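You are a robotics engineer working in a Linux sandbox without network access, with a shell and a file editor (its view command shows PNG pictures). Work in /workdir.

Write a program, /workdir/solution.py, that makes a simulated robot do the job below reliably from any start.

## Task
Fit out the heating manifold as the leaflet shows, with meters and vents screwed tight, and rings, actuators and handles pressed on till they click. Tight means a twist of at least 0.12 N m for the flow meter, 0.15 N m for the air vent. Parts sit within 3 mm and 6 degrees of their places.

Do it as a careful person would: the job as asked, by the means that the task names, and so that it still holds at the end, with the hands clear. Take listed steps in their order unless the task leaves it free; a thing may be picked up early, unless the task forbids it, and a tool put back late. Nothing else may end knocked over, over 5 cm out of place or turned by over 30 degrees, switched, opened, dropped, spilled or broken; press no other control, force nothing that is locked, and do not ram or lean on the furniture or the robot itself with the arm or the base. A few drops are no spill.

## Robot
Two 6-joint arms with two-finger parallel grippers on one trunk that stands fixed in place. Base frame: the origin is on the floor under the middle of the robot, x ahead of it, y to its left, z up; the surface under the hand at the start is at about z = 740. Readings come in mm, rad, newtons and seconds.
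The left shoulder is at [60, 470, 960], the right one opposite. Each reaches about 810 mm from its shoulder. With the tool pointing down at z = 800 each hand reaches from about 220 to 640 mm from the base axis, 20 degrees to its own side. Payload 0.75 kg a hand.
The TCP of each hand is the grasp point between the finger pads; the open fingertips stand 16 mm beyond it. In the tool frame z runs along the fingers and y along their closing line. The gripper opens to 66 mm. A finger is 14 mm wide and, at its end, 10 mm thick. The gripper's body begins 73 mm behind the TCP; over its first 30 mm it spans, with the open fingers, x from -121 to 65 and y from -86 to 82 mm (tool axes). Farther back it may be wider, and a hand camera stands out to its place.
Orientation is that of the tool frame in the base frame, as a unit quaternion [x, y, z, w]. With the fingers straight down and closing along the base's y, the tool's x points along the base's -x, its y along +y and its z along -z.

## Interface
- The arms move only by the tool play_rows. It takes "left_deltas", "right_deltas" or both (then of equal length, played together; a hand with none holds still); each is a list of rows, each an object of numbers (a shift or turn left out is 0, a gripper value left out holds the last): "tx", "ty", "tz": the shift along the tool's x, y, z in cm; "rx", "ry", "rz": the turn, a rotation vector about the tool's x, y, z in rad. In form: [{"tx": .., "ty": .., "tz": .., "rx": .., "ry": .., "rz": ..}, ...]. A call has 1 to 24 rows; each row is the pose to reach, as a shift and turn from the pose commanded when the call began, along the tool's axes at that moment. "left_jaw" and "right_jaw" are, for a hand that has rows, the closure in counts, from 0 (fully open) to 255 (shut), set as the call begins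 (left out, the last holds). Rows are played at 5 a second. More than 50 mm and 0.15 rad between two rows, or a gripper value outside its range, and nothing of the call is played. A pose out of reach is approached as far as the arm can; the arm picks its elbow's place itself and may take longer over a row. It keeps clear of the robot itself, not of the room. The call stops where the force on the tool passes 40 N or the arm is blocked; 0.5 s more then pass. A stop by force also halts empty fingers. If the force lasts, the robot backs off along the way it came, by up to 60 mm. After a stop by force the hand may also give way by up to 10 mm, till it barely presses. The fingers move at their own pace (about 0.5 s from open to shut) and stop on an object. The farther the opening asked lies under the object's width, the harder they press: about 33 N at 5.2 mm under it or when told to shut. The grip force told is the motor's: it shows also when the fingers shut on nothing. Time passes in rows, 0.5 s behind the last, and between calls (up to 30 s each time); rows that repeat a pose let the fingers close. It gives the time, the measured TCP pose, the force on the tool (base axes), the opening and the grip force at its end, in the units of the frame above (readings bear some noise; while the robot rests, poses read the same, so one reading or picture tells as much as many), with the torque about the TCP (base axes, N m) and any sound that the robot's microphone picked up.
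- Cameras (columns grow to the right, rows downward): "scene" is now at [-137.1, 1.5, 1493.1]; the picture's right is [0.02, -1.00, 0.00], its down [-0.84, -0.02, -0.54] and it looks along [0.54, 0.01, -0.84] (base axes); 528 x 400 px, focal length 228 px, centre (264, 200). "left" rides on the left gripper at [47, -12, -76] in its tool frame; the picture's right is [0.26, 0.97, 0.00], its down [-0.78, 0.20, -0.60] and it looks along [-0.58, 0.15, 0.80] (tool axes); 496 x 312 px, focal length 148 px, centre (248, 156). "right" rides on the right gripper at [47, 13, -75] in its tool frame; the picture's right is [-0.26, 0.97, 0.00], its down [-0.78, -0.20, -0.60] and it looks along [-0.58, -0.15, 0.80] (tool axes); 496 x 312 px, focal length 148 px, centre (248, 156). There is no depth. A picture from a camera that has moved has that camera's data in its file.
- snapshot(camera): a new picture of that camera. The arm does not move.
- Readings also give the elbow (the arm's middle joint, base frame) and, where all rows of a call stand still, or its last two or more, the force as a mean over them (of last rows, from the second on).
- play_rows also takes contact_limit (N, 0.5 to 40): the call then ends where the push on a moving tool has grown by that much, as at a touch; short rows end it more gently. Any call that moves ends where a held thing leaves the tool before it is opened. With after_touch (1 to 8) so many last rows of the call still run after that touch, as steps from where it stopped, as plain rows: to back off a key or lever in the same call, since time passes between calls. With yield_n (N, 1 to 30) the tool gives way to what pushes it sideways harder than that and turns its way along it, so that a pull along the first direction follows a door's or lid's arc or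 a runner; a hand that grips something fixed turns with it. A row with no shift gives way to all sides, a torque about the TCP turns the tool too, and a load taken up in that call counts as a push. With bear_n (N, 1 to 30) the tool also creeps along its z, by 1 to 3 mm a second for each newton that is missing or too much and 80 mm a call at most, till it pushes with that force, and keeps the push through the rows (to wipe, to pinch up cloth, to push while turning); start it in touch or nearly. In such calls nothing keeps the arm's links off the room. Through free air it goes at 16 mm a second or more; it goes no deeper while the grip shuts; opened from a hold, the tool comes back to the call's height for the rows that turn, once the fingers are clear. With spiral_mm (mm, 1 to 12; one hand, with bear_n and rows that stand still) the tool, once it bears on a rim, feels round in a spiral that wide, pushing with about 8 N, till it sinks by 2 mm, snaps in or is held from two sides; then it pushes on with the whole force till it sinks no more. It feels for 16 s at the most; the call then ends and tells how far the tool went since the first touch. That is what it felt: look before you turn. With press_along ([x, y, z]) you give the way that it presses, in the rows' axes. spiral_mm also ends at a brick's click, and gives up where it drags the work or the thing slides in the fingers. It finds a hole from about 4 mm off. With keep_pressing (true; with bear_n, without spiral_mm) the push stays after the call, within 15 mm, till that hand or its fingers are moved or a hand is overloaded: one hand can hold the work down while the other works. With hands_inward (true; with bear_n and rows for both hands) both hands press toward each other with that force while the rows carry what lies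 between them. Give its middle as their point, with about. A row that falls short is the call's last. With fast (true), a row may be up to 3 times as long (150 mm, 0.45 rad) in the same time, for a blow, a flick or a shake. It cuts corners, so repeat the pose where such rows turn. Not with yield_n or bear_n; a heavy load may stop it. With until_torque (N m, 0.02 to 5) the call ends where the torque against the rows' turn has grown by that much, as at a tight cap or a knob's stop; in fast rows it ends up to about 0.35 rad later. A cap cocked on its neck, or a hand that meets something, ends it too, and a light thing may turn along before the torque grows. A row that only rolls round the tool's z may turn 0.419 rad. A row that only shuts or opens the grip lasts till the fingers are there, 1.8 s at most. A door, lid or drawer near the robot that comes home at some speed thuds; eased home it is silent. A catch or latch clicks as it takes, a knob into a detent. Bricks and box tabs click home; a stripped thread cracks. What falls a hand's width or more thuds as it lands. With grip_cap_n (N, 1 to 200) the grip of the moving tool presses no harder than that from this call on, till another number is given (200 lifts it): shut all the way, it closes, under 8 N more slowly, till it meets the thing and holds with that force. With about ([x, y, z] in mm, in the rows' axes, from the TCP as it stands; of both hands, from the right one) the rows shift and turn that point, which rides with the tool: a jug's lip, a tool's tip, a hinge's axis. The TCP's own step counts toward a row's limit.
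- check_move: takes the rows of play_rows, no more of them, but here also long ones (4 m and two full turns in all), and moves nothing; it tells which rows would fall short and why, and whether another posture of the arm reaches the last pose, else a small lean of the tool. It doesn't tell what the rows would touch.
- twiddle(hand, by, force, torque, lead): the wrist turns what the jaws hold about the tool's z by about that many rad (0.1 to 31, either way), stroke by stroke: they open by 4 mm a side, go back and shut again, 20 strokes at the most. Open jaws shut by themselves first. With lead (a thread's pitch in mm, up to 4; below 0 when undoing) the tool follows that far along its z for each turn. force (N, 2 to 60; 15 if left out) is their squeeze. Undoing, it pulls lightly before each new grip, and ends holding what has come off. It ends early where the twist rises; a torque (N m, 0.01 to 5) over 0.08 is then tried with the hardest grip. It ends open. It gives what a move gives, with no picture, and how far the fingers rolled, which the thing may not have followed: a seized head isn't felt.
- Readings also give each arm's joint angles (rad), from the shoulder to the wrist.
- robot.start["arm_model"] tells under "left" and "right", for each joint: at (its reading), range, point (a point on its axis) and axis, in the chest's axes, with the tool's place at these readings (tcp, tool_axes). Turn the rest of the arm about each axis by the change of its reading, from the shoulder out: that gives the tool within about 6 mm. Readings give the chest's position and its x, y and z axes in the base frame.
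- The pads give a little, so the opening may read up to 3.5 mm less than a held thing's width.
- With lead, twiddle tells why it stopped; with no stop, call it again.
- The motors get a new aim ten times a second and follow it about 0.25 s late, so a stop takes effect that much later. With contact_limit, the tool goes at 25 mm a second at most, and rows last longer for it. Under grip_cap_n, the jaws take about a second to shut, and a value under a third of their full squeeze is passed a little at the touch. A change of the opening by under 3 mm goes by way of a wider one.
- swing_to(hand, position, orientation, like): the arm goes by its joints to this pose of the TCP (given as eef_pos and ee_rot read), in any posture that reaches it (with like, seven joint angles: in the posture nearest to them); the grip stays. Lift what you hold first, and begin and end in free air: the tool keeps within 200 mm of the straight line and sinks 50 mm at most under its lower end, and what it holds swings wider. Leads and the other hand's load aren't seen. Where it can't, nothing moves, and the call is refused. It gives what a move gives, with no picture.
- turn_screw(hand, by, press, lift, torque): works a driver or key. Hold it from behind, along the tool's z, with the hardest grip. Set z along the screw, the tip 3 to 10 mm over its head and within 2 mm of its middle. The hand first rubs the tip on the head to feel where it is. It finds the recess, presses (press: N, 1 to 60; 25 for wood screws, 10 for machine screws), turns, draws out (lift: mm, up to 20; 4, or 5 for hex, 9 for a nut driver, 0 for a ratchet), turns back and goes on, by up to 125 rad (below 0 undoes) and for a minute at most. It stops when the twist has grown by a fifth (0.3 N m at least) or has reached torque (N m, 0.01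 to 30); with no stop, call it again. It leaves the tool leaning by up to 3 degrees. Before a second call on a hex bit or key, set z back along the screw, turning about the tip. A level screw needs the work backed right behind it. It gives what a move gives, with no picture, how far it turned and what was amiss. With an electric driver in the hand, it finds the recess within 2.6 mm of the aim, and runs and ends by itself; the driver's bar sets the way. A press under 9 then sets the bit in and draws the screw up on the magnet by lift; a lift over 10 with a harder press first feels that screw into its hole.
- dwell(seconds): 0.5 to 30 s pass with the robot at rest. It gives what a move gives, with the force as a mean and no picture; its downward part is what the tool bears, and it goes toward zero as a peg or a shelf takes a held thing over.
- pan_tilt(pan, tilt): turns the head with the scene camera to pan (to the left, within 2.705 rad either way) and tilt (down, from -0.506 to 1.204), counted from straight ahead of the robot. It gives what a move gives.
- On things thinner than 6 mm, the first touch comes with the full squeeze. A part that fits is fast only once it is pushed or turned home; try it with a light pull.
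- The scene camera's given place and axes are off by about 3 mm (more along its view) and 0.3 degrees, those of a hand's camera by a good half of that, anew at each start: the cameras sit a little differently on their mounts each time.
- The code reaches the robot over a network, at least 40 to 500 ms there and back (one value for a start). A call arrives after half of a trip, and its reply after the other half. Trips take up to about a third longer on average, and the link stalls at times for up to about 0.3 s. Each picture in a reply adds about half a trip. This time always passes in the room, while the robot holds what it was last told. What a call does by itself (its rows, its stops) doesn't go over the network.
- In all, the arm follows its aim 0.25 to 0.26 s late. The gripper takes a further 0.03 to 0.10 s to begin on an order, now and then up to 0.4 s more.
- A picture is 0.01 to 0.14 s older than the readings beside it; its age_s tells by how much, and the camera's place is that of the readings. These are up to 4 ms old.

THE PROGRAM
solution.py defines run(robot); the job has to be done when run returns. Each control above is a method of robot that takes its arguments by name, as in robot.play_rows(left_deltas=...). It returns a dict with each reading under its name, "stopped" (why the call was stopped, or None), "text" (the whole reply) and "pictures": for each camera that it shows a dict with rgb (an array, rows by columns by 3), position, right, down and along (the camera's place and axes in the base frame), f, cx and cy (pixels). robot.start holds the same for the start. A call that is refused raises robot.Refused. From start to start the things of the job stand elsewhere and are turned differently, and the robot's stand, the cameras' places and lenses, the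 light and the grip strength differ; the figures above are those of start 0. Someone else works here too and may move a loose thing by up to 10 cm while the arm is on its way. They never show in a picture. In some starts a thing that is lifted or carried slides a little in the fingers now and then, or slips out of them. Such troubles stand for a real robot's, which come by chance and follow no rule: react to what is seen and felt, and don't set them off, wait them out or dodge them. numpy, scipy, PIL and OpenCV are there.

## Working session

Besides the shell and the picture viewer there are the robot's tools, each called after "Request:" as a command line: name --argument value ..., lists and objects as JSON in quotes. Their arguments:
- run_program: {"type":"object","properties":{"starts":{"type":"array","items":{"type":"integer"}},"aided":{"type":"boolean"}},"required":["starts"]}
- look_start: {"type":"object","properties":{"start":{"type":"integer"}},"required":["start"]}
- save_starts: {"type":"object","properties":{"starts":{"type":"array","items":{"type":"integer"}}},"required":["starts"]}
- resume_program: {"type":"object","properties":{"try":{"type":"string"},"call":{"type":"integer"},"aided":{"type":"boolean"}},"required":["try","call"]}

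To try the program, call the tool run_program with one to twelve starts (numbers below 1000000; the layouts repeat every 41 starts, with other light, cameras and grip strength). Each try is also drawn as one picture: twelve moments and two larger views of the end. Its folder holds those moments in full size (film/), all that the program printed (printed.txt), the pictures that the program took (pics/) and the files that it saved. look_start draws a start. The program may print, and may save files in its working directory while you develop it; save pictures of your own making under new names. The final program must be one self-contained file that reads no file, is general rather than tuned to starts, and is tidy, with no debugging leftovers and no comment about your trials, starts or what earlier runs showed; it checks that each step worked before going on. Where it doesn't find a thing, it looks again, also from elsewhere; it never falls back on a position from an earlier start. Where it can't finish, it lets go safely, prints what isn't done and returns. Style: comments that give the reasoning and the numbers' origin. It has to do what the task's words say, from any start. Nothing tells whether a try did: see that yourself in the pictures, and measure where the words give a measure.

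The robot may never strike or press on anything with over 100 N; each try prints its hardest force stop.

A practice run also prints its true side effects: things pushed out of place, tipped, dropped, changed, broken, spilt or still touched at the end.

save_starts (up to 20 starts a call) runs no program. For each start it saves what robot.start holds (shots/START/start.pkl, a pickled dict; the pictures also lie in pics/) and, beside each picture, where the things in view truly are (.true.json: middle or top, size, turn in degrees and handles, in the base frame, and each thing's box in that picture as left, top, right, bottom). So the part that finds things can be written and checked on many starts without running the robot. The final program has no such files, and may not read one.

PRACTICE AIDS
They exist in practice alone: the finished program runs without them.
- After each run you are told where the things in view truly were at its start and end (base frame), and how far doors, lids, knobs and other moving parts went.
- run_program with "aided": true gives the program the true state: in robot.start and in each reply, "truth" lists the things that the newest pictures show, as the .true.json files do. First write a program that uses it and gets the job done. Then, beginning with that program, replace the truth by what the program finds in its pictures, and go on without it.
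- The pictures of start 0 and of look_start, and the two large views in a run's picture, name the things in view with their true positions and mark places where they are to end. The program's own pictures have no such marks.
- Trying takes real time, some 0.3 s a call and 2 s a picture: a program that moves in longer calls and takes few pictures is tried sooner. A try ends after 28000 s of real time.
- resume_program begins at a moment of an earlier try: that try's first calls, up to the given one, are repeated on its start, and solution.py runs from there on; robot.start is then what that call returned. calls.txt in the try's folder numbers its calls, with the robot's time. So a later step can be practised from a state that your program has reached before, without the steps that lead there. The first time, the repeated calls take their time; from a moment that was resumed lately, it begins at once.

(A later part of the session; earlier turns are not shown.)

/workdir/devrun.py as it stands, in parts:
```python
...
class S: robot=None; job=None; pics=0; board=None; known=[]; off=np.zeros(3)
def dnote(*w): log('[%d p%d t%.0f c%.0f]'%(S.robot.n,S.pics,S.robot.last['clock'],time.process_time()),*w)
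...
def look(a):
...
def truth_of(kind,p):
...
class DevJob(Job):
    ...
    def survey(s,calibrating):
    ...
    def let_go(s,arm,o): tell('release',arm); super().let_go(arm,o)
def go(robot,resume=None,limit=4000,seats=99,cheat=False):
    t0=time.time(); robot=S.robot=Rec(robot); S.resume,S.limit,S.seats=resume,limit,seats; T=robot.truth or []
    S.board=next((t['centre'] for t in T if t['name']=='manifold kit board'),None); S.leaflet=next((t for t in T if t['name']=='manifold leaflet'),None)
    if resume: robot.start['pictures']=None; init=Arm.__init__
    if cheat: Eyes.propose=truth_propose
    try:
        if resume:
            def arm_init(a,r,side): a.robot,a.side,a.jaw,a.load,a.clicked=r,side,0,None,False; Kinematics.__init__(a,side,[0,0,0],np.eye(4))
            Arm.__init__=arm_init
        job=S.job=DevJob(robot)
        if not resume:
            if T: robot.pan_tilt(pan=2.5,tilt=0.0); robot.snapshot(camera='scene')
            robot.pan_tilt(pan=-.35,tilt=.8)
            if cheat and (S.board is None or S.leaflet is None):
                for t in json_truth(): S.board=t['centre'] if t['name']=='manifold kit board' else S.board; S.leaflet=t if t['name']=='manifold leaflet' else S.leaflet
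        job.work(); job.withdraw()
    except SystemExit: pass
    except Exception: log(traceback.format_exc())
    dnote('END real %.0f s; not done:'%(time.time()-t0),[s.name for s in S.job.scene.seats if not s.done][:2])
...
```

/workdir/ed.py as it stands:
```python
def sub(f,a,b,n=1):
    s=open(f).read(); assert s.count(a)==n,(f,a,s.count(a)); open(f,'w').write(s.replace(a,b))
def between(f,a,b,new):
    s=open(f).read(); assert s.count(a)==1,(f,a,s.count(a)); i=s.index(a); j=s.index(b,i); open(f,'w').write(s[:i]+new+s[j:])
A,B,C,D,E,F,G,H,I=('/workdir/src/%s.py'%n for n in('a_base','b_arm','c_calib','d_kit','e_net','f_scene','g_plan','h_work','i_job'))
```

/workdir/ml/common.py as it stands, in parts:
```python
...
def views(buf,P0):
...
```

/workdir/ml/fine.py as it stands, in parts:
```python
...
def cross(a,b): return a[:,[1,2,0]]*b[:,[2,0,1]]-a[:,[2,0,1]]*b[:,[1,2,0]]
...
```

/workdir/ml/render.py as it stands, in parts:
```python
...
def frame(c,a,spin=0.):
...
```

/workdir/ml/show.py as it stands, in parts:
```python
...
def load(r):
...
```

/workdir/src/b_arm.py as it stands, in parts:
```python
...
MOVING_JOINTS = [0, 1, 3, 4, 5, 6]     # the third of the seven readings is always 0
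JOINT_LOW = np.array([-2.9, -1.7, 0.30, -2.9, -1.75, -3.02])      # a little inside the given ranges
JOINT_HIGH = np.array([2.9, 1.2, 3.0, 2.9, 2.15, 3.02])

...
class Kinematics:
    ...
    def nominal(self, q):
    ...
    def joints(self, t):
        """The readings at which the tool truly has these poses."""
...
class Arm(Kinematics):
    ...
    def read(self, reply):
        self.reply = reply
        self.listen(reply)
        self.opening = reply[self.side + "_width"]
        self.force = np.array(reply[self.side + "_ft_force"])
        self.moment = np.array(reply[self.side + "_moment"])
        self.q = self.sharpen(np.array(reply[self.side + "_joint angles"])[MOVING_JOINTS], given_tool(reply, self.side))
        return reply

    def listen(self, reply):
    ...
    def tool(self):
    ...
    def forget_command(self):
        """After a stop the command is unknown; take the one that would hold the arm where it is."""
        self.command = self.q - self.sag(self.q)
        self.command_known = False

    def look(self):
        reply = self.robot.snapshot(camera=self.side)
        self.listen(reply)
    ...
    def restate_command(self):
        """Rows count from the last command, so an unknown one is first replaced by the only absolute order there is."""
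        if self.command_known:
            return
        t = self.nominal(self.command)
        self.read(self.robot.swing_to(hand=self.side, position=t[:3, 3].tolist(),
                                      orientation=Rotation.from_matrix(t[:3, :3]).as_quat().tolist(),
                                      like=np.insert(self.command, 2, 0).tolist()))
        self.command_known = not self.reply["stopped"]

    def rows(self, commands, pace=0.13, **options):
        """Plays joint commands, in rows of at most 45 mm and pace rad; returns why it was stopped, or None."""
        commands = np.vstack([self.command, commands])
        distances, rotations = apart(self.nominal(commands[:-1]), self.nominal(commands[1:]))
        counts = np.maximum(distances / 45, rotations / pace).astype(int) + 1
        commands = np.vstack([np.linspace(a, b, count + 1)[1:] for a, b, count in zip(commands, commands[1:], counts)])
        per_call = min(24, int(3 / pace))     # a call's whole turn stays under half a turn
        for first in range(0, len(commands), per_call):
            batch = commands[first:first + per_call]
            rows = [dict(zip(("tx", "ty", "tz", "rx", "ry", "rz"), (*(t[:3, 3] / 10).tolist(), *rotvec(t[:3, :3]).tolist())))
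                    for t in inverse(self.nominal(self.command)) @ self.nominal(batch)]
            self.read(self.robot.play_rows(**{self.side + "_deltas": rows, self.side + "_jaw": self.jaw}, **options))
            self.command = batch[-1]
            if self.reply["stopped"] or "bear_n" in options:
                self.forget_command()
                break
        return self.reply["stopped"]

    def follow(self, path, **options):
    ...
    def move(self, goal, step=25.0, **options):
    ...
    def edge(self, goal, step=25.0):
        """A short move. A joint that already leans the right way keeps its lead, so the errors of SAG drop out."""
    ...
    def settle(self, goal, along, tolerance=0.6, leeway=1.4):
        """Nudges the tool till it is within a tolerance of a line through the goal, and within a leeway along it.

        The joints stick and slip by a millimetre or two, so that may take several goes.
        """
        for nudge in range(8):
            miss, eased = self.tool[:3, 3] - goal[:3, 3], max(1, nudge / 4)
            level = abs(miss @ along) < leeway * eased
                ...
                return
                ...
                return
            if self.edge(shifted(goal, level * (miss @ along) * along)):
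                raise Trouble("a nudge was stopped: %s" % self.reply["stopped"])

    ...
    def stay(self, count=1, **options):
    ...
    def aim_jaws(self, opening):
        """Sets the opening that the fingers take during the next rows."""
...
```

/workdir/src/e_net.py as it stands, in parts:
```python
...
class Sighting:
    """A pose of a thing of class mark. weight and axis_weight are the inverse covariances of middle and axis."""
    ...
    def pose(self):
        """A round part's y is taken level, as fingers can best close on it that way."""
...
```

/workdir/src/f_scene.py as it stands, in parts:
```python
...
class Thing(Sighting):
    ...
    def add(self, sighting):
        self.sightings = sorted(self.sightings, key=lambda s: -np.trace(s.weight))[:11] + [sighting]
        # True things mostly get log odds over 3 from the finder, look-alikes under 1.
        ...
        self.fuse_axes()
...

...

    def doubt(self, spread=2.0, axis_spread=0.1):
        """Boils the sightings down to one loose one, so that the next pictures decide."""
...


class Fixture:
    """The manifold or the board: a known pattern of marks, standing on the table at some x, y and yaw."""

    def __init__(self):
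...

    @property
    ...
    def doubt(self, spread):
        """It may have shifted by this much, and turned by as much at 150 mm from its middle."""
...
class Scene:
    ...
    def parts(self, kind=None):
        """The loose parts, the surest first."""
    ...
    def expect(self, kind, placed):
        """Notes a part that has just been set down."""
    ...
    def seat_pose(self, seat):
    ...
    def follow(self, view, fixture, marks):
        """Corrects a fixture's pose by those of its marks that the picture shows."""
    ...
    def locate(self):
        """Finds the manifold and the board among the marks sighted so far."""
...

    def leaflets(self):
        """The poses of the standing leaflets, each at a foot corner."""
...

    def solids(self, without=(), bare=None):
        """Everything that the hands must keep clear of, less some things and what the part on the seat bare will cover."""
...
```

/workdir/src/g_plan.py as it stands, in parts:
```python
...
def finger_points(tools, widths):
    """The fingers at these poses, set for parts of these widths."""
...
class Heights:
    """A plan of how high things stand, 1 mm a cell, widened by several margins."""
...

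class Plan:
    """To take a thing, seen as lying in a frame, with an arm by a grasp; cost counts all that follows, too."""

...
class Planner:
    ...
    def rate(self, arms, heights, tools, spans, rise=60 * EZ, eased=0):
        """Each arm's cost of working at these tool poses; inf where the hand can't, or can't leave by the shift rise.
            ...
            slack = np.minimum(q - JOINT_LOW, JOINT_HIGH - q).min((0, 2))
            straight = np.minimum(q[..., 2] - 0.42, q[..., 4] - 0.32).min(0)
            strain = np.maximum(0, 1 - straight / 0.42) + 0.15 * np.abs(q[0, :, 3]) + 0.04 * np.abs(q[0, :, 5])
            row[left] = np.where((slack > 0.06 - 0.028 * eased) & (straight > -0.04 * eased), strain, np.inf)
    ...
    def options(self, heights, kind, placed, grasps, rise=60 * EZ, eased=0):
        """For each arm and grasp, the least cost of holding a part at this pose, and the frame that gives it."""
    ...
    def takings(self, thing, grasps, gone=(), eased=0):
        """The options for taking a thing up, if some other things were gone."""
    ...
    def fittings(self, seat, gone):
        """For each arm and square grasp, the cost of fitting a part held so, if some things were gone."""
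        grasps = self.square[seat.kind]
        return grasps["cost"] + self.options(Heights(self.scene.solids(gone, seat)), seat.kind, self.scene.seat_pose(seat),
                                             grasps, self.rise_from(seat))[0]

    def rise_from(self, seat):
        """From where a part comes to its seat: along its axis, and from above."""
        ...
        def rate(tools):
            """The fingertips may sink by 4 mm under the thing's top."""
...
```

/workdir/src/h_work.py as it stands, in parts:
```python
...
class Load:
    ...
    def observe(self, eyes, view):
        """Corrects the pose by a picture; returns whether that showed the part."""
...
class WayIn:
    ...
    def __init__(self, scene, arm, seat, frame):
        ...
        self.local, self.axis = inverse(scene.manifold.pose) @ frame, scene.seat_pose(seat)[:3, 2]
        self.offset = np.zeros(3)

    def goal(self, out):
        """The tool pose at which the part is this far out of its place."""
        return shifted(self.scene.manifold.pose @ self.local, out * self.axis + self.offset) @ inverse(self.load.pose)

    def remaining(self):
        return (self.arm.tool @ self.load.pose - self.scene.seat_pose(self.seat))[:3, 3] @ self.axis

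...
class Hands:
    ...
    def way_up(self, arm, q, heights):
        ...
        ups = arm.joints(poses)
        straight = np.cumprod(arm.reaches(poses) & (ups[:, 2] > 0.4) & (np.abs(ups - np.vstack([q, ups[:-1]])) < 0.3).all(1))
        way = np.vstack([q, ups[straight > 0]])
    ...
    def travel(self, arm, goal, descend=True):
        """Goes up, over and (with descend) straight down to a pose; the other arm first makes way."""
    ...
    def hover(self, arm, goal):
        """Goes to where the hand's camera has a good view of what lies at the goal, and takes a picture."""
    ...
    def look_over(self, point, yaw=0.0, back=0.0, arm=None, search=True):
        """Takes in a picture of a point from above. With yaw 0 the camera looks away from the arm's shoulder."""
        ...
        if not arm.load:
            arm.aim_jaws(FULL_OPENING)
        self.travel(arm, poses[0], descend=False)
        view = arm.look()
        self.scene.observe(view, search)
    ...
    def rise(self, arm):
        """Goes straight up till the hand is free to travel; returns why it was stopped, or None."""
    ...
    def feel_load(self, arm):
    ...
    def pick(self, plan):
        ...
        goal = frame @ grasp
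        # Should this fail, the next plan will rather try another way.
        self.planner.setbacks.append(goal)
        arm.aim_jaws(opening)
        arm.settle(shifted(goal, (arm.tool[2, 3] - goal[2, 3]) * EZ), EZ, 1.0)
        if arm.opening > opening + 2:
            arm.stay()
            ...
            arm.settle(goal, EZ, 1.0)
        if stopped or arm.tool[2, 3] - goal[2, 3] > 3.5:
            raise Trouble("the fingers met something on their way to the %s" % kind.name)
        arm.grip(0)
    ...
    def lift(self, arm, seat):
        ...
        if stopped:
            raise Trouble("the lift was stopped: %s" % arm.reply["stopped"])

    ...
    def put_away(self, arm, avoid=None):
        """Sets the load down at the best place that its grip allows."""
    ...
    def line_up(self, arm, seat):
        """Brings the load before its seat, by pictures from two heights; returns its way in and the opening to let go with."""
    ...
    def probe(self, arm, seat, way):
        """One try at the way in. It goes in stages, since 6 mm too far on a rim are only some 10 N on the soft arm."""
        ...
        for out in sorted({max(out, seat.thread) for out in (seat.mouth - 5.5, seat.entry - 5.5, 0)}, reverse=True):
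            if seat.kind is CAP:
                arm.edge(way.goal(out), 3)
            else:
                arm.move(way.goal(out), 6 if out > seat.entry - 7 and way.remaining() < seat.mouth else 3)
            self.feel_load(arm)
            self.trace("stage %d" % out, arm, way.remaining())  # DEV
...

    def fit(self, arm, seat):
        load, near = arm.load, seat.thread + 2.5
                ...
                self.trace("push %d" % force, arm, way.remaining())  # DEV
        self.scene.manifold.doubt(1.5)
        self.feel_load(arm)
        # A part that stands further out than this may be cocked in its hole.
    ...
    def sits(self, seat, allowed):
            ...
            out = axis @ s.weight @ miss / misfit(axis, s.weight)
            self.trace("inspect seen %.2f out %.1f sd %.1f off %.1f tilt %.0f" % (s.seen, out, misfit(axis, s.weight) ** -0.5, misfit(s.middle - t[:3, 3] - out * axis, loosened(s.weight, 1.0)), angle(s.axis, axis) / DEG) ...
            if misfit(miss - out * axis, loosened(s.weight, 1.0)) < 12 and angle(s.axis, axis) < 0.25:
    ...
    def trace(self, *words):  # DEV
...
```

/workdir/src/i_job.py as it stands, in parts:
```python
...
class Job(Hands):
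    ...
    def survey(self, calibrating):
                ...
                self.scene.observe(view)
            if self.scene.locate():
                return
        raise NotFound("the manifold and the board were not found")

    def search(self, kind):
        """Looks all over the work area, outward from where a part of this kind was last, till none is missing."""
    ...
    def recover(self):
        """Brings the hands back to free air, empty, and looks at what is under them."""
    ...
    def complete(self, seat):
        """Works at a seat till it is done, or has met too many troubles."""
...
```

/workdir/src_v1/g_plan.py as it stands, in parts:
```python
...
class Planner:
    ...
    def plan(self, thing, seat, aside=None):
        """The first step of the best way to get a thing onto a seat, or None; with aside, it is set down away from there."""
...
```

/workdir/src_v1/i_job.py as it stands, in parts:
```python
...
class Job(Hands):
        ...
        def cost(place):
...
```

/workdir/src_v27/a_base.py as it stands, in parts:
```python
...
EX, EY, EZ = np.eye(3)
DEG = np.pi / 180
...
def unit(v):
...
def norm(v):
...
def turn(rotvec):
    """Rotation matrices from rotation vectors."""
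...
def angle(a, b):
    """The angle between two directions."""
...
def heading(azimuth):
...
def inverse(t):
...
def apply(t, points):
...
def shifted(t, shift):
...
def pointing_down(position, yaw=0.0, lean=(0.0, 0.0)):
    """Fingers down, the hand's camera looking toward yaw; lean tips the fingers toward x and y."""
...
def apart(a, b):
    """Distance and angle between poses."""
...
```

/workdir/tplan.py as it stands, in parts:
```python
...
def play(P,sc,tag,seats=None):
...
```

```bash
cd /workdir; python - <<'E'
import pickle
f=open('runs/031_start137/views.pkl','rb'); seen=set()
for i in range(60):
    for t in pickle.load(f)['truth']:
        if t['tilt']>5 and t['name'] not in seen: seen.add(t['name']); print(t)
E
cat ml/render.py | cut -c1-260
```

```text
{'name': 'valve actuator', 'centre': [635.0, 183.0, 760.0], 'size': [39.0, 39.0, 52.0], 'yaw': 93.0, 'tilt': 90, 'foot_top_z': [734.0, 786.0]}
{'name': 'red wing handle', 'centre': [305.0, 51.0, 747.0], 'size': [52.0, 13.0, 21.0], 'yaw': -107.0, 'tilt': 90, 'foot_top_z': [740.0, 753.0]}
{'name': 'blue wing handle', 'centre': [348.0, -39.0, 755.0], 'size': [52.0, 13.0, 21.0], 'yaw': -55.0, 'tilt': 23, 'foot_top_z': [736.0, 775.0]}
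"""dev only: sphere-traced parts for training pictures"""
import sys; sys.path.insert(0,'/workdir')
from dataA import *
F32=np.float32
NAMES=['flow meter','lock ring','valve insert','valve actuator','air vent','dial thermometer','blue wing handle','red wing handle','inlet cap','port','well','stem','inlet','plug','sleeve','pack','corner']
K={n:i for i,n in enumerate(NAMES)}
LEN={0:72,1:13,2:31,3:52.5,4:67,5:34,6:21,7:21,8:20}
PROF={0:[(0,8),(4.4,8),(4.4,.6),(5,0),(8.2,0),(9.5,1),(9.5,13.5),(11.5,13.5),(11.5,21),(9.75,21),(9.75,36),(7,36),(7,69.5),(5,72),(0,72)],
1:[(10.3,0),(13.5,0),(14.5,1),(14.5,12),(13.5,13),(10.3,13)],
2:[(0,9),(4.5,9),(4.5,.8),(5.3,0),(7.8,0),(8.8,.5),(9.3,1.5),(9.3,13.5),(11.4,13.5),(11.4,22.3),(10.7,23),(5,23),(5,26),(1.5,26),(1.5,31),(0,31)],
3:[(15,0),(19.2,0),(19.2,10),(19.5,10),(19.5,46),(19,48.5),(17,50),(8,51),(8,52.5),(0,52.5),(0,11),(15,11)],
4:[(4,0),(7.2,0),(7.75,.8),(7.75,12.5),(9.5,12.5),(9.5,19),(11,19),(14.75,23),(14.75,52.5),(15.5,52.5),(15.5,58),(14.5,59),(4.25,60),(4.25,66.3),(3.6,67),(0,67),(0,6),(4,6)],
5:[(0,0),(3.3,0),(4.25,1.2),(4.25,21),(6,21),(6,22),(19,22),(19,33.3),(18.3,34),(0,34)],
8:[(17,0),(19,0),(19,18.8),(17.8,20),(0,20),(0,17),(17,17)],
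'sl':[(10.5,0),(13.5,0),(13.5,16),(10.5,16)],'sm':[(9,0),(12,0),(12,16),(9,16)],'ss':[(5.5,0),(8.5,0),(8.5,23),(5.5,23)],
'vp':[(0,0),(13,0),(13,18),(16.5,18),(16.5,24),(14.5,24),(14.5,34),(10,34),(10,20),(0,20)],'mp':[(0,0),(13.5,0),(13.5,34),(10,34),(10,20),(0,20)],
'ap':[(0,0),(12,0),(12,34),(8,34),(8,20),(0,20)],'we':[(0,0),(9,0),(9,42),(5,42),(5,20),(0,20)],'st':[(0,0),(9,0),(9,32),(4,32),(4,41),(0,41)],
'bar':[(0,0),(16.5,0),(16.5,17),(21,17),(20,24),(20,70),(19.5,70),(19.5,324),(0,324)]}
HEX={0:(13.5,21),4:(12.5,19)}
PP=8.; _S={}
def table(k):
    if k not in _S:
        p=np.array(PROF[k],float); L=p[:,1].max(); R=p[:,0].max(); pp=PP if L<100 else 2.; z,r=np.indices((int((L+16)*pp),int((R+8)*pp)))/pp; z=z-8; d=np.full(z.shape,99.); ins=np.zeros(z.shape,bool)
        for a,b in zip(p,np.roll(p,-1,0)):
            e=b-a
            if e[1]: ins^=((a[1]>z+1e-4)!=(b[1]>z+1e-4))&(r+1e-4<a[0]+(z-a[1])*e[0]/e[1])
            if a[0] or b[0]: t=np.clip(((r-a[0])*e[0]+(z-a[1])*e[1])/(e@e),0,1); d=np.minimum(d,np.hypot(r-a[0]-t*e[0],z-a[1]-t*e[1]))
        _S[k]=(cv2.GaussianBlur(np.where(ins,-d,d).astype(F32),(0,0),1.5)-F32(.1),L,R+(2 if k in HEX else 0),pp)
    return _S[k]
def rbox(x,y,z,h,r):
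    a,b,c=np.abs(x)-(h[0]-r),np.abs(y)-(h[1]-r),np.abs(z)-(h[2]-r)
    return np.sqrt(np.maximum(a,0)**2+np.maximum(b,0)**2+np.maximum(c,0)**2)+np.minimum(np.maximum(a,np.maximum(b,c)),0)-r
def size(k): return (21,27) if k in (6,7) else table(k)[1:3]
def sdf(k,x,y,z):
    """z from the foot"""
    if k in (6,7):
        d=np.minimum(rbox(x,y,z-8.5,(7.5,6.5,8.5),1.),rbox(np.abs(x)-16.5,y,z-14,(9.5,4,7),2.2))
        return np.maximum(d,-rbox(x,y,z,(4.6,3.2,9),.3))
    d,L,R,pp=table(k); r=np.sqrt(x*x+y*y)
    if k in HEX:
        ax,ay=np.abs(x),np.abs(y); r=np.where((z>HEX[k][0]-.2)&(z<HEX[k][1]+.2),np.maximum(ay,F32(.866)*ax+F32(.5)*ay),r)
    n=len(r); m=-n%512
    u=np.concatenate([r*F32(pp),np.zeros(m,F32)]).reshape(-1,512); v=np.concatenate([(z+8)*F32(pp),np.zeros(m,F32)]).reshape(-1,512)
    return cv2.remap(d,u,v,cv2.INTER_LINEAR,borderMode=cv2.BORDER_REPLICATE).ravel()[:n]
def trace(k,T,eye,rays,steps=40,eps=.06):
    """T: pose of the middle. returns indices, range, local points, local rays"""
    L,R=size(k); o=((eye-T[:3,3])@T[:3,:3]+[0,0,L/2]).astype(F32); d=rays@T[:3,:3].astype(F32)
    hi=np.array([R+.5,(7 if k in(6,7) else R+.5),L+.5],F32); lo=-hi; lo[2]=-.5
    with np.errstate(all='ignore'): a,b=(lo-o)/d,(hi-o)/d
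    t0=np.maximum(np.minimum(a,b).max(1),1); t1=np.maximum(a,b).min(1); idx=np.flatnonzero(t1>t0)
    t,t1=t0[idx],t1[idx]; dx,dy,dz=(np.ascontiguousarray(d[idx,i]) for i in range(3)); HI,HT=[],[]
    for it in range(steps):
        if not len(idx): break
        s=sdf(k,o[0]+t*dx,o[1]+t*dy,o[2]+t*dz); t=t+s; hit=s<(eps if it<steps-1 else .5)
        HI.append(idx[hit]); HT.append(t[hit]); go=~hit&(t<t1); idx,t,t1,dx,dy,dz=idx[go],t[go],t1[go],dx[go],dy[go],dz[go]
    if not HI: return np.zeros(0,int),np.zeros(0,F32),None,None
    idx,t=np.concatenate(HI),np.concatenate(HT); return idx,t,o+t[:,None]*d[idx],d[idx]
BRASS=(.80,.56,.17); STEEL=(.72,.72,.72)
def material(k,p,d,n,rng):
    x,y,z=p.T; r=np.hypot(x,y); az=np.arctan2(y,x); N=len(p); col=np.zeros((N,3),F32); met=np.zeros(N,F32); al=np.ones(N,F32); side=np.abs(n[:,2])<.5
    def put(m,c,me=0): col[m]=np.array(c)*np.exp(rng.normal(0,.03,3)+rng.normal(0,.08)); met[m]=me
    def knurl(m,cnt,a): m=m&side; s=(a*np.sin(cnt*az[m]))[:,None]; n[m]=unit(n[m]+s*np.c_[-np.sin(az[m]),np.cos(az[m]),0*az[m]]); col[m]*=1-.35*np.abs(s)
    def thread(m): m=m&side; n[m]=unit(n[m]+.45*np.sin(z[m]*4.2+az[m])[:,None]*EZ)
    A=np.ones(N,bool)
    if k==0:
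        put(A,BRASS,1); col[(r<4.7)&(z<9)&(z>.7)]*=.15; thread((z<13)&(r>8)); put((abs(z-2.5)<.6)&side,(.05,.04,.03)); m=z>21.15; put(m,(.85,.85,.83)); knurl(m&(z<35.8),24,.3)
        m=(z>36.15)|((z>35.5)&(r<7.2)); put(m,(.52,.56,.6)); al[m]=rng.uniform(.5,.8)
        t=-(x*d[:,0]+y*d[:,1])/np.maximum(d[:,0]**2+d[:,1]**2,1e-4); c=p+t[:,None]*d; off=np.hypot(c[:,0],c[:,1]); sl=np.abs(d[:,2])/np.sqrt(np.maximum(1-d[:,2]**2,1e-4))
        w=m&(off<.9)&(c[:,2]>36)&(c[:,2]<62); put(w,(.1,.1,.1)); al[w]=.85
        w=m&(off<5.2)&(abs(c[:,2]-63)<1.8+np.sqrt(np.maximum(27-off**2,0))*sl); put(w,(.65,.17,.2) if rng.random()<.5 else (.7,.33,.36)); al[w]=.9
        w=m&side&(z<66)&((z-36)%5.5<.55)&(np.sin(az*2)>-.7); put(w,(.1,.1,.12)); al[w]=.85
    elif k==1: put(A,(.55,.015,.018)); knurl(r>14,24,.35); col[r<11.2]*=.6
    elif k==2:
        put(A,BRASS,1); col[(r<4.8)&(z<10)&(z>.8)]*=.12; put(side&(r>8)&((abs(z-4.5)<.6)|(abs(z-9)<.6)),(.04,.03,.02)); put((z>23.1)|((z>22.5)&(r<5.2)),(.04,.04,.045)); put(z>26.15,STEEL,.6)
    elif k==3:
        put(A,(.85,.85,.84)); m=z<10; put(m,(.16,.17,.2)); knurl(m&(r>18),36,.4); put((z>51.1)|((z>50)&(r<8.2)),(.03,.13,.68)); m=(r<15.3)&(z<13); col[m]*=rng.uniform(.25,.8)
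    elif k==4:
        put(A,BRASS,1); thread((z<12.4)&(r>7)); knurl((z>52.5)&(z<58),30,.4); put((z>60.3)|((z>59)&(r<4.6)),(.025,.025,.028)); col[(r<4.2)&(z<7)]*=.2
    elif k==5:
        put(A,STEEL,1); m=(z>33.5)&(r<17.3); put(m,(.9,.9,.9)); put(m&(r<1.2),(.03,.03,.03)); put(m&(r>14.5)&(r<16.3)&(np.sin(az*30)>.6)&(az>-2.2),(.45,.45,.45))
        put(m&(abs(r-10.5)<1.7)&(np.sin(az*6)>.55)&(np.sin(x*3.1)*np.sin(y*2.7+x)>-.25),(.2,.2,.2)); put(m&(abs(y)<.5)&(x>1)&(x<14),(.7,.1,.05))
    elif k in(6,7): put(A,(.015,.09,.43) if k==6 else (.55,.015,.018)); put((z>16.5)&(r<3.3),STEEL,.5); col[(abs(x)<4.8)&(abs(y)<3.4)&(z<9.5)]*=.25
    elif k==8:
        put(A,(.8,.56,.015)); knurl(r>18.5,36,.45); m=(r<17.3)&(z<18); col[m]*=rng.uniform(.4,.85)
    return col,met,al
class Light:
    def __init__(s,rng,white):
        s.white=(white*np.exp(rng.normal(0,.22))*np.exp(rng.normal(0,.025,3))).astype(F32); s.dirs=unit(rng.normal(0,.7,(3,3))*[1,1,.2]+EZ).astype(F32); s.pw=rng.dirichlet([1,1,1])*rng.uniform(.5,1.1)
        s.amb=rng.uniform(.08,.5); s.low=rng.uniform(.25,.9); s.sky=np.exp(rng.uniform(-3.2,-.5)); s.w=rng.normal(0,2.2,(4,3)).astype(F32); s.ph=rng.uniform(0,7,4).astype(F32); s.shine=rng.choice([15,40,100]); s.spec=rng.uniform(.5,7); s.rough=np.exp(rng.unifo
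def shade(k,T,p,d,light,rng,ground,floor):
    e=F32(.2); x,y,z=(np.ascontiguousarray(c) for c in p.T); s0=sdf(k,x,y,z)
    n=unit(np.c_[sdf(k,x+e,y,z)-s0,sdf(k,x,y+e,z)-s0,sdf(k,x,y,z+e)-s0]).astype(F32); q=p+4*n
    ao=np.clip(sdf(k,*(np.ascontiguousarray(c) for c in q.T))/4,0,1)*.6+.4
    col,met,al=material(k,p,d,n,rng); R=T[:3,:3].astype(F32); n=n@R.T; d=d@R.T; P=(p-[0,0,LEN[k]/2])@R.T+T[:3,3]
    ref=d-2*np.sum(d*n,1,keepdims=True)*n; g=ground(P,ref); up=n[:,2:]*.5+.5
    ao=ao*(1-(1-light.low)*np.exp(-np.maximum(P[:,2]-floor,0)/22)*np.clip(1.15-n[:,2],0,1))
    dif=light.white*(light.amb*(.3+.7*up)+(np.maximum(n@light.dirs.T,0)@light.pw)[:,None])+.35*(1-up)*g.mean(0)
    sp=(np.maximum(ref@light.dirs.T,0)**light.shine@light.pw)[:,None]*light.spec*light.white
    sky=light.white*(light.sky*np.exp(.45*np.sin(ref@light.w.T+light.ph).sum(1)))[:,None]; t=np.clip(.5+ref[:,2:]*4,0,1)
    env=(t*sky+(1-t)*g)*(1-light.rough)+light.rough*dif; fres=.012+.3*(1-np.abs(np.sum(d*n,1,keepdims=True)))**5; m=met[:,None]
    return (m*col*(env+3*sp)+(1-m)*(col*dif+fres*env+.25*sp))*ao[:,None],al
def window(v,k,T,pad=2):
    L,R=size(k); c=np.array([[a,b,z] for a in(-R,R) for b in(-R,R) for z in(-L/2,L/2)]); px,d=v.project(apply(T,c))
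    if (d<3).all(): return None
    if (d<3).any(): px=np.clip(px,-999,999)
    lo=np.maximum(np.floor(px.min(0))-pad,0).astype(int); hi=np.minimum(np.ceil(px.max(0))+pad+1,[496,312]).astype(int)
    return None if (hi<=lo).any() else (slice(lo[1],hi[1]),slice(lo[0],hi[0]))
def grid_rays(v,w,ss):
    ys=(np.arange(w[0].start*ss,w[0].stop*ss)+.5)/ss-.5; xs=(np.arange(w[1].start*ss,w[1].stop*ss)+.5)/ss-.5
    r=np.empty((len(ys),len(xs),3),F32); r[...,0]=((xs-247.5)/v.f)[None]; r[...,1]=((ys-155.5)/v.f)[:,None]; r[...,2]=1
    r/=np.sqrt((r*r).sum(2))[...,None]; return r.reshape(-1,3)@v.camera[:3,:3].T.astype(F32),r.shape[:2]
def depth_of(v,k,T):
    w=window(v,k,T,0)
    if w is None: return None
    rays,sh=grid_rays(v,w,1); idx,t,_,_=trace(k,T,v.eye,rays,14,.4); D=np.full(sh[0]*sh[1],np.inf,F32); D[idx]=t; return w,D.reshape(sh)
def draw(v,img,depth,k,T,light,rng,blur,floor,sharp=0):
    """img: linear float picture, changed in place. returns window and the part's own depth"""
    w=window(v,k,T,4)
    if w is None: return None
    ss=2 if (w[0].stop-w[0].start)*(w[1].stop-w[1].start)<9000 else 1
    rays,sh=grid_rays(v,w,ss); idx,t,p,d=trace(k,T,v.eye,rays)
    if len(idx)<8: return None
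    def ground(P,ref):
        Q=P+ref*np.clip((floor-P[:,2])/np.minimum(ref[:,2],-.05),0,150)[:,None]; Q[:,2]=floor; px=np.clip(v.project(Q)[0],0,[495,311]).astype(int); return v.soft[px[:,1],px[:,0]]
    c,al=shade(k,T,p,d,light,rng,ground,floor); D=np.full(sh[0]*sh[1],np.inf,F32); D[idx]=t; D=D.reshape(sh)
    front=t<np.repeat(np.repeat(depth[w],ss,0),ss,1).ravel()[idx]+.3; al=al*front
    layer=np.zeros((sh[0]*sh[1],4),F32); layer[idx]=np.c_[np.minimum(c,1.5)*al[:,None],al]; layer=layer.reshape(*sh,4)
    if ss>1: layer=cv2.resize(layer,None,fx=.5,fy=.5,interpolation=cv2.INTER_AREA)
    a=layer[...,3:]; cg=np.minimum(layer[...,:3]/np.maximum(a,1e-4),1)**(1/2.2); layer=np.dstack([cg*a,a]); layer=cv2.GaussianBlur(layer,(0,0),blur)
    if sharp: layer=layer+sharp*(layer-cv2.GaussianBlur(layer,(0,0),1.))
    img[w]=img[w]*(1-layer[...,3:])+layer[...,:3]; D=D[::ss,::ss]; depth[w]=np.minimum(depth[w],D); return w,D
def frame(c,a,spin=0.):
    return pose(c,swing(EZ,unit(a))@turn([0,0,spin]))
def prep(v):
    im=v.rgb.astype(F32)/255; v.soft=cv2.blur(im,(7,7))**2.2; m=cloth_mask(v.rgb)>0
    return im,(np.median(v.soft[m],0)/np.array([.083,.162,.121]) if m.sum()>2000 else np.ones(3))
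if __name__=='__main__':
    from vis import *
    rng=np.random.default_rng(0); C={}; t0=0; n=0
    for s in range(100,108):
        arms,V,T,G=loadC(s)
        for t in T:
            if t['name'] not in K or t['tilt']>0: continue
            k=K[t['name']]; c=apply(G,[t['centre']])[0]; c[2]=t['foot_top_z'][0]+LEN[k]/2
            for v in best_views(V,c+np.array([[25,0,0],[-25,0,0],[0,25,0],[0,-25,0],[0,0,30]]),1,side=1.0):
                r=norm(v.eye-c); C.setdefault(k,[]).append((r*(v.project(c)[1]/r)**1.5*(1+1.5*unit(v.eye-c)[2]),v,c,t))
    ims=[]
    for k in (0,2,3,4,5,6,1,8):
        for _,v,c,t in sorted(C[k],key=lambda x:x[0])[:4]:
            h=42 if k in(0,4) else 32; ims.append(virtual(v,c,h,170).rgb); im,white=prep(v)
            m=np.zeros((312,496),'u1'); Tp=frame(c,EZ,t['yaw']*DEG); w,D=depth_of(v,k,Tp); m[w]=np.isfinite(D); im=cv2.inpaint(v.rgb,cv2.dilate(m,np.ones((7,7))),3,cv2.INPAINT_TELEA).astype(F32)/255
            a=time.time(); draw(v,im,np.full((312,496),np.inf,F32),k,Tp,Light(rng,white),rng,.5,t['foot_top_z'][0],.3); t0+=time.time()-a; n+=1
            u=PV(dict(rgb=np.clip(im*255,0,255).astype('u1'),camera=v.camera,f=v.f)); ims.append(virtual(u,c,h,170).rgb)
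    grid(ims,8,'v/a.png'); print(t0/n)Traceback (most recent call last):
  File "<stdin>", line 5, in <module>
KeyError: 'tilt'
```

```bash
cd /workdir; cp -r src src_v31; cat > e1.py <<'E'
from ed import *
sub(B,'''JOINT_LOW = np.array([-2.9, -1.7, 0.30, -2.9, -1.75, -3.02])      # a little inside the given ranges
''','''# A little inside the given ranges. The elbow is straight at 0.2; near there the robot falls short of its rows.
JOINT_LOW = np.array([-2.9, -1.7, 0.42, -2.9, -1.75, -3.02])
''')
sub(B,'''        self.reply = reply
        self.listen(reply)
''','''        self.reply = reply
        self.stopped = reply.get("stopped") or ("out of reach" if "out of reach" in reply["text"] else None)
        self.listen(reply)
''')
sub(B,'''        self.command = self.q - self.sag(self.q)
        self.command_known = False
''','''        command = self.q - self.sag(self.q)
        # A too straight elbow is bent in such a way that the hand stays about where it is.
        command += max(JOINT_LOW[2] - 0.04 - command[2], 0) * np.array([0, -0.5, 1, 0, -0.5, 0])
        self.command, self.command_known = np.clip(command, JOINT_LOW - 0.04, JOINT_HIGH + 0.015), False
''')
sub(B,'''        self.command_known = not self.reply["stopped"]
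''','''        self.command_known = not self.stopped
''')
between(B,'''        commands = np.vstack([self.command, commands])
''','''        per_call =''','''        for _ in range(2):      # even steps of the joints are uneven for the tool, so a second round is needed
            commands = np.vstack([self.command, commands])
            distances, rotations = apart(self.nominal(commands[:-1]), self.nominal(commands[1:]))
            counts = np.maximum(distances / 46, rotations / pace).astype(int) + 1
            commands = np.vstack([np.linspace(a, b, count + 1)[1:] for a, b, count in zip(commands, commands[1:], counts)])
''')
sub(B,'''            if self.reply["stopped"] or "bear_n" in options:
                self.forget_command()
                break
        return self.reply["stopped"]
''','''            if self.stopped or "bear_n" in options:
                self.forget_command()
                break
        return self.stopped
''')
sub(B,'''"a nudge was stopped: %s" % self.reply["stopped"]''','''"a nudge was stopped: %s" % self.stopped''')
sub(H,'''arm.reply["stopped"]''','arm.stopped',3)
sub(H,"(ups[:, 2] > 0.4)","(ups[:, 2] > 0.52)")
sub(G,'''straight = np.minimum(q[..., 2] - 0.42, q[..., 4] - 0.32).min(0)
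            strain = np.maximum(0, 1 - straight / 0.42)''','''straight = np.minimum(q[..., 2] - 0.48, q[..., 4] - 0.32).min(0)
            strain = np.maximum(0, 1 - straight / 0.38)''')
between(F,'''    def leaflets(self):''','''    def solids(''','''    def leaflet_feet(self):
        """The two foot corners of the kit's leaflet, the right one first, or None. They lie 420 mm apart, roughly along y."""
        corners = [t for t in self.things if t.mark == CORNER and t.belief > 0.6]
        pairs = [(a, b) for a in corners for b in corners if abs(norm(b.middle - a.middle) - 420) < 15
                 and b.middle[1] - a.middle[1] > 395 and apply(inverse(self.board.pose), [b.middle])[0, 1] < 100]
        return max(pairs, key=lambda pair: pair[0].belief * pair[1].belief, default=None)

    def leaflets(self):
        """The poses of the standing leaflets, each at its right foot corner."""
        feet = self.leaflet_feet()
        if feet:
            standing = [(feet[0].middle, feet[1].middle - feet[0].middle)]
        else:      # not made out: take it to stand right behind the manifold and the board
            standing = [((self.board.pose @ pose([150, y, 0]))[:3, 3], EY) for y in (-560, -380)]
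        # A corner farther to the left belongs to the neighbouring job's leaflet.
        standing += [(t.middle, EY) for t in self.things if t.mark == CORNER and t.belief > 1.5
                     and apply(inverse(self.board.pose), [t.middle])[0, 1] > 100]
        return [pose(corner, np.column_stack([unit(foot), unit(np.cross(foot, EZ)), EZ])) for corner, foot in standing]

''')
sub(I,'''            if self.scene.locate():
                return
''','''            if self.scene.locate():
                self.find_leaflet()
                return
''')
sub(I,'''    def search(self, kind):''','''    def find_leaflet(self):
        """Looks behind the kit, where the leaflet's corners are to be expected, till both have shown."""
        for yaw, y in itertools.product((0.0, 0.7, -0.7), (-470, -50)):
            if not self.scene.leaflet_feet():
                self.look_over(apply(self.scene.board.pose, [[180, y, 0]])[0], yaw, 110)

    def search(self, kind):''')
between(F,'''    def doubt(self, spread=2.0''','''

class Fixture''','''    def doubt(self, touched=False):
        """Lets the next pictures decide where it is; if it was touched, also how it lies."""
        if touched:
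            self.sightings = [Sighting(self.mark, self.middle, self.axis, self.wing, 3.0, 0.3)]
        for s in self.sightings:
            s.middle, s.weight = self.middle, np.eye(3) / (4.0 * len(self.sightings))
        self.weight = np.eye(3) / 4.0
''')
sub(F,'''self.sightings = sorted(self.sightings, key=lambda s: -np.trace(s.weight))[:11] + [sighting]''','''self.sightings = sorted(self.sightings, key=lambda s: -np.trace(s.axis_weight))[:11] + [sighting]''')
sub(H,'''        arm.aim_jaws(FULL_OPENING)
        view = self.hover(arm, plan.frame @ grasp)
''','''        # Should this fail, the next plan will rather try another way.
        self.planner.setbacks.append(plan.frame @ grasp)
        arm.aim_jaws(FULL_OPENING)
        view = self.hover(arm, plan.frame @ grasp)
''')
sub(H,'''        # Should this fail, the next plan will rather try another way.
        self.planner.setbacks.append(goal)
''','''        self.planner.setbacks[-1] = goal
''')
sub(H,'''        if stopped or arm.tool[2, 3] - goal[2, 3] > 3.5:
''','''        thing.doubt(touched=True)
        if stopped or arm.tool[2, 3] - goal[2, 3] > 3.5:
''')
E
python e1.py; python -c "
import pickle;d=pickle.load(open('/workdir/shots/0/start.pkl','rb'));print(d.get('stopped','NOKEY'),'text' in d)"; tail -n1 ml/f2.log
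```

```text
None True
24000 4262 fn 0.013 fp 0.022 |R 0.51 1.1% 1.8 0.8 |S 0.53 1.2% 2.1 1.3 |H 0.48 1.0% 2.0 0.9 |HR 0.54 1.1% 1.7 0.8 |M 0.51 1.5%  VAL |R 0.60 1.3% 2.4 0.9 |S 0.54 1.4% 2.2 1.2 |H 0.56 1.3% 2.6 1.2 |HR 0.70 1.3% 2.5 0.8 |M 0.52 1.9%
```

```bash
cd /workdir; cat > e2.py <<'E'
from ed import *
sub(H,'''    def remaining(self):
''','''    def hooked(self, depth, up, tilt):
        """The tool pose at which a tilted cap has its upper rim so far over the pipe, and so much too high."""
        level = self.goal(self.seat.entry - depth) @ self.load.pose
        return shifted(tipped(level, tilt), up * EZ) @ inverse(self.load.pose)

    def remaining(self):
''')
sub(H,'''out * self.axis + self.offset) @''','''out * self.axis) @''')
sub(H,'''        self.offset = np.zeros(3)
''','')
sub(H,'''            if seat.kind is CAP:
                arm.edge(way.goal(out), 3)
            else:
                arm.move(way.goal(out), 6 if out > seat.entry - 7 and way.remaining() < seat.mouth else 3)
''','''            arm.move(way.goal(out), 6 if out > seat.entry - 7 and way.remaining() < seat.mouth else 3)
''')
between(H,'''    def fit(self, arm, seat):''','''        self.scene.manifold.doubt(1.5)
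        self.feel_load(arm)''','''    def press_in(self, arm, seat, way):
        """Sets an upright part in; where it meets a rim, the robot's spiral feels for the hole."""
        self.probe(arm, seat, way)
        push = dict(press_along=(-way.axis @ arm.tool[:3, :3]).tolist())
        if way.remaining() > seat.thread + 2.5 and not arm.clicked:
            arm.stay(2, bear_n=12, spiral_mm=4.5, **push)
            self.trace("spiral", arm, way.remaining())  # DEV
        for force in (14, 20, 26) * seat.clicks:
            if not arm.clicked and way.remaining() < 6:
                arm.stay(6, bear_n=force, **push)
                self.trace("push %d" % force, arm, way.remaining())  # DEV

    def slip_on(self, arm, seat, way):
        """Puts a cap on as one does a lid: tilted, its upper rim is hooked over the pipe, which then guides it.

        A level push strays up and down by 2 mm, which is several times the cap's play.
        """
        heights = Heights(self.scene.solids(bare=seat))
        tilt = next((tilt for tilt in (CAP_TILT, CAP_TILT / 2) if self.planner.rate(
            [arm], heights, way.hooked(6, 0, tilt)[None], arm.load.width, 15 * way.axis, 2) < np.inf), 0.0)
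        for up in (2.5, 4.0, 1.5):
            arm.move(way.hooked(-4.5, up, tilt), 4)
            arm.settle(way.hooked(-4.5, up, tilt), way.axis, 0.8, 2.0)
            self.trace("over, tilt %.2f lean %.0f %s" % (tilt, angle(arm.tool[:3, 2], -EZ) / DEG, arm.side), arm, way.remaining())  # DEV
            # In till the sides touch; down till the rim bears with some 5 N; then level, and on over the pipe's end.
            for stage in np.array([[(-4.5, up, tilt), (6, up, tilt), (6.5, -3.5, tilt)], [(6.5, -3.5, tilt), (7, -3.5, tilt / 2), (10, -3, 0)]]):
                arm.follow(arm.joints(np.array([way.hooked(*at) for a, b in zip(stage, stage[1:]) for at in np.linspace(a, b, 6)[1:]])))
                self.trace("stage", arm, way.remaining())  # DEV
            self.feel_load(arm)
            if way.remaining() < seat.entry - 6:
                # Pushed 3.5 mm too far it is home, and the manifold, which slides at 10 N, stays.
                arm.follow(arm.joints(np.array([way.hooked(*at) for at in np.linspace((10, -3, 0), (seat.entry + 3.5, 0, 0), 7)[1:]])))
                self.trace("home", arm, way.remaining())  # DEV
                return

    def fit(self, arm, seat):
        load, near = arm.load, seat.thread + 2.5
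        way, opening = self.line_up(arm, seat)
        arm.clicked = False
        (self.slip_on if seat.kind is CAP else self.press_in)(arm, seat, way)
''')
sub(G,'''class Plan:
''','''CAP_TILT = 12 * DEG


def tipped(frame, tilt):
    """A level cap's pose once it has been turned about its upper inner rim, so that its lower rim stands back."""
    rim = frame[:3, 3] - CAP.length / 2 * frame[:3, 2] + 17 * EZ
    return pose(rim, turn(tilt * np.cross(frame[:3, 2], EZ))) @ shifted(frame, -rim)


class Plan:
''')
between(G,'''        grasps = self.square[seat.kind]
        return grasps["cost"] + self.options(''','''    def rise_from''','''        grasps, heights, placed = self.square[seat.kind], Heights(self.scene.solids(gone, seat)), self.scene.seat_pose(seat)
        passed = [placed] + [tipped(shifted(placed, 10 * placed[:3, 2]), CAP_TILT)] * (seat.kind is CAP)
        return grasps["cost"] + np.max([self.options(heights, seat.kind, t, grasps, self.rise_from(seat))[0] for t in passed], 0)

''')
E
python e2.py; cat >> devrun.py <<'E'
class Practice(DevJob):
    W=np.array([1.2,.7,1.8,3,1.2,2.6,.5,.5,1.8])
    def shuffle(s,rng):
        sc,P=s.scene,s.planner; T=[t for t in sc.parts() if t.belief>1]
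        w=np.array([s.W[t.mark]*(.25 if t.axis[2]<-.7 else 1.5 if t.axis[2]<.7 else 1) for t in T]); th=T[rng.choice(len(T),p=w/w.sum())]; kind=th.kind
        g=P.square[kind]; c,F=P.takings(th,g); c=c+g['cost']
        if not np.isfinite(c).any(): return
        lean=np.arccos(-(F@g['tool'])[...,2,2].clip(-1,1)); b=np.unravel_index((c*.6-1.5*np.nan_to_num(lean)+rng.uniform(0,1.2,c.shape)).argmin(),c.shape); arm=s.arms[b[0]]
        dnote('shuffle',kind.name,th.middle.round(),'tilt %.0f'%(angle(th.axis,EZ)/DEG)); P.setbacks=[]; s.pick(Plan(0,th,arm,g[b[1]],F[b])); load=arm.load
        v=arm.look(); load.observe(sc.eyes,v); H=Heights(sc.solids()); want=rng.choice([90,110,180],p=[.5,.3,.2] if th.axis[2]>.7 else [.15,.1,.75] if kind in(ACTUATOR,THERMOMETER,CAP,INSERT,BLUE_HANDLE,RED_HANDLE) else [.6,.4,0])
        for rep in range(4):
            spot=apply(sc.board.pose,[[rng.uniform(-130,120),rng.uniform(-190,230),0]])[0]
            tools=np.array([pointing_down(spot,rng.uniform(0,7),rng.uniform(0,1.05)**.5*heading(np.array(rng.uniform(0,7)))) for _ in range(500)]); tools[:,:2,3]+=rng.normal(0,40,(500,2))
            pts=np.concatenate([apply(tools@load.pose,kind.points),finger_points(tools,load.width+8)],1); tools=shifted(tools,(2.5-H.gap(pts,1))[:,None]*EZ); part=tools@load.pose
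            high=apply(part,kind.points)[...,2].min(1)-754; cost=P.rate([arm],H,tools,load.width,eased=1)[0]*.15+np.abs(np.arccos(part[:,2,2].clip(-1,1))/DEG-want)/20+np.maximum(high-12,0)/12+9*(part[:,0,3]<sc.table_edge+70)
            if cost.min()<7: break
        else: return s.put_away(arm)
        s.travel(arm,tools[cost.argmin()]); p=arm.tool@load.pose; t=truth_of(kind,p[:3,3]); a=p[:3,2]; tilt=angle(a,EZ)/DEG
        with open('hints.pkl','ab') as f: pickle.dump(dict(call=S.robot.n,k=kind.index,pose=p,tilt=tilt,truth=t),f)
        s.let_go(arm,min(66,load.width+16)); s.rise(arm); y=rng.uniform(0,7)
        for j in range(3): s.look_over(p[:3,3]*[1,1,0]+760*EZ,(y+2.1*j+np.pi)%(2*np.pi)-np.pi,rng.uniform(0,110),arm if norm(arm.shoulder-p[:3,3])<680 else None)
        t=truth_of(kind,p[:3,3]); u=min(sc.parts(kind),key=lambda u:norm(u.middle-p[:3,3]),default=None)
        dnote('   lies',kind.name,'want',want,'let go at %.0f'%tilt,'true',t and t['tilt'],*(('seen %.0f'%(angle(u.axis,EZ)/DEG),'off %.0f'%norm(u.middle-t['centre']),'turned %.0f'%(angle(u.axis*[1,1,0],a*[1,1,0])/DEG)) if u and t else ()))
    def work(s):
        s.survey(True); rng=np.random.default_rng(int(os.getcwd().split('start')[-1]))
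        for seat in s.scene.seats:
            if seat.kind is CAP:
                s.ATTEMPTS=4; s.complete(seat)
        for seat in s.scene.seats:
            if seat.filled: seat.filled=seat.done=False; s.scene.expect(CAP,s.scene.seat_pose(seat))
        for i in range(200):
            if S.robot.n>S.limit: break
            try:
                try: s.shuffle(rng)
                except s.troubles as e: dnote(e); s.recover()
            except s.troubles as e: dnote(e)
E
python - <<'E'
from ed import *
sub('devrun.py','def go(robot,resume=None,limit=4000,seats=99,cheat=False):','def go(robot,resume=None,limit=4000,seats=99,cheat=False,practice=False):')
sub('devrun.py','job=S.job=DevJob(robot)','job=S.job=(Practice if practice else DevJob)(robot)')
E
cat stub_dev.py; cat > solution.py <<'E'
import os, sys
os.environ['NETS']='D.pkl,f2tmp.pkl'
sys.path.insert(0,'/workdir')
def run(robot):
    from devrun import go
    go(robot,limit=450,practice=True)
E
python -c "import devrun"
```

```text
import sys; sys.path.insert(0,'/workdir')
from devrun import go
def run(robot): go(robot,limit=2400)
```

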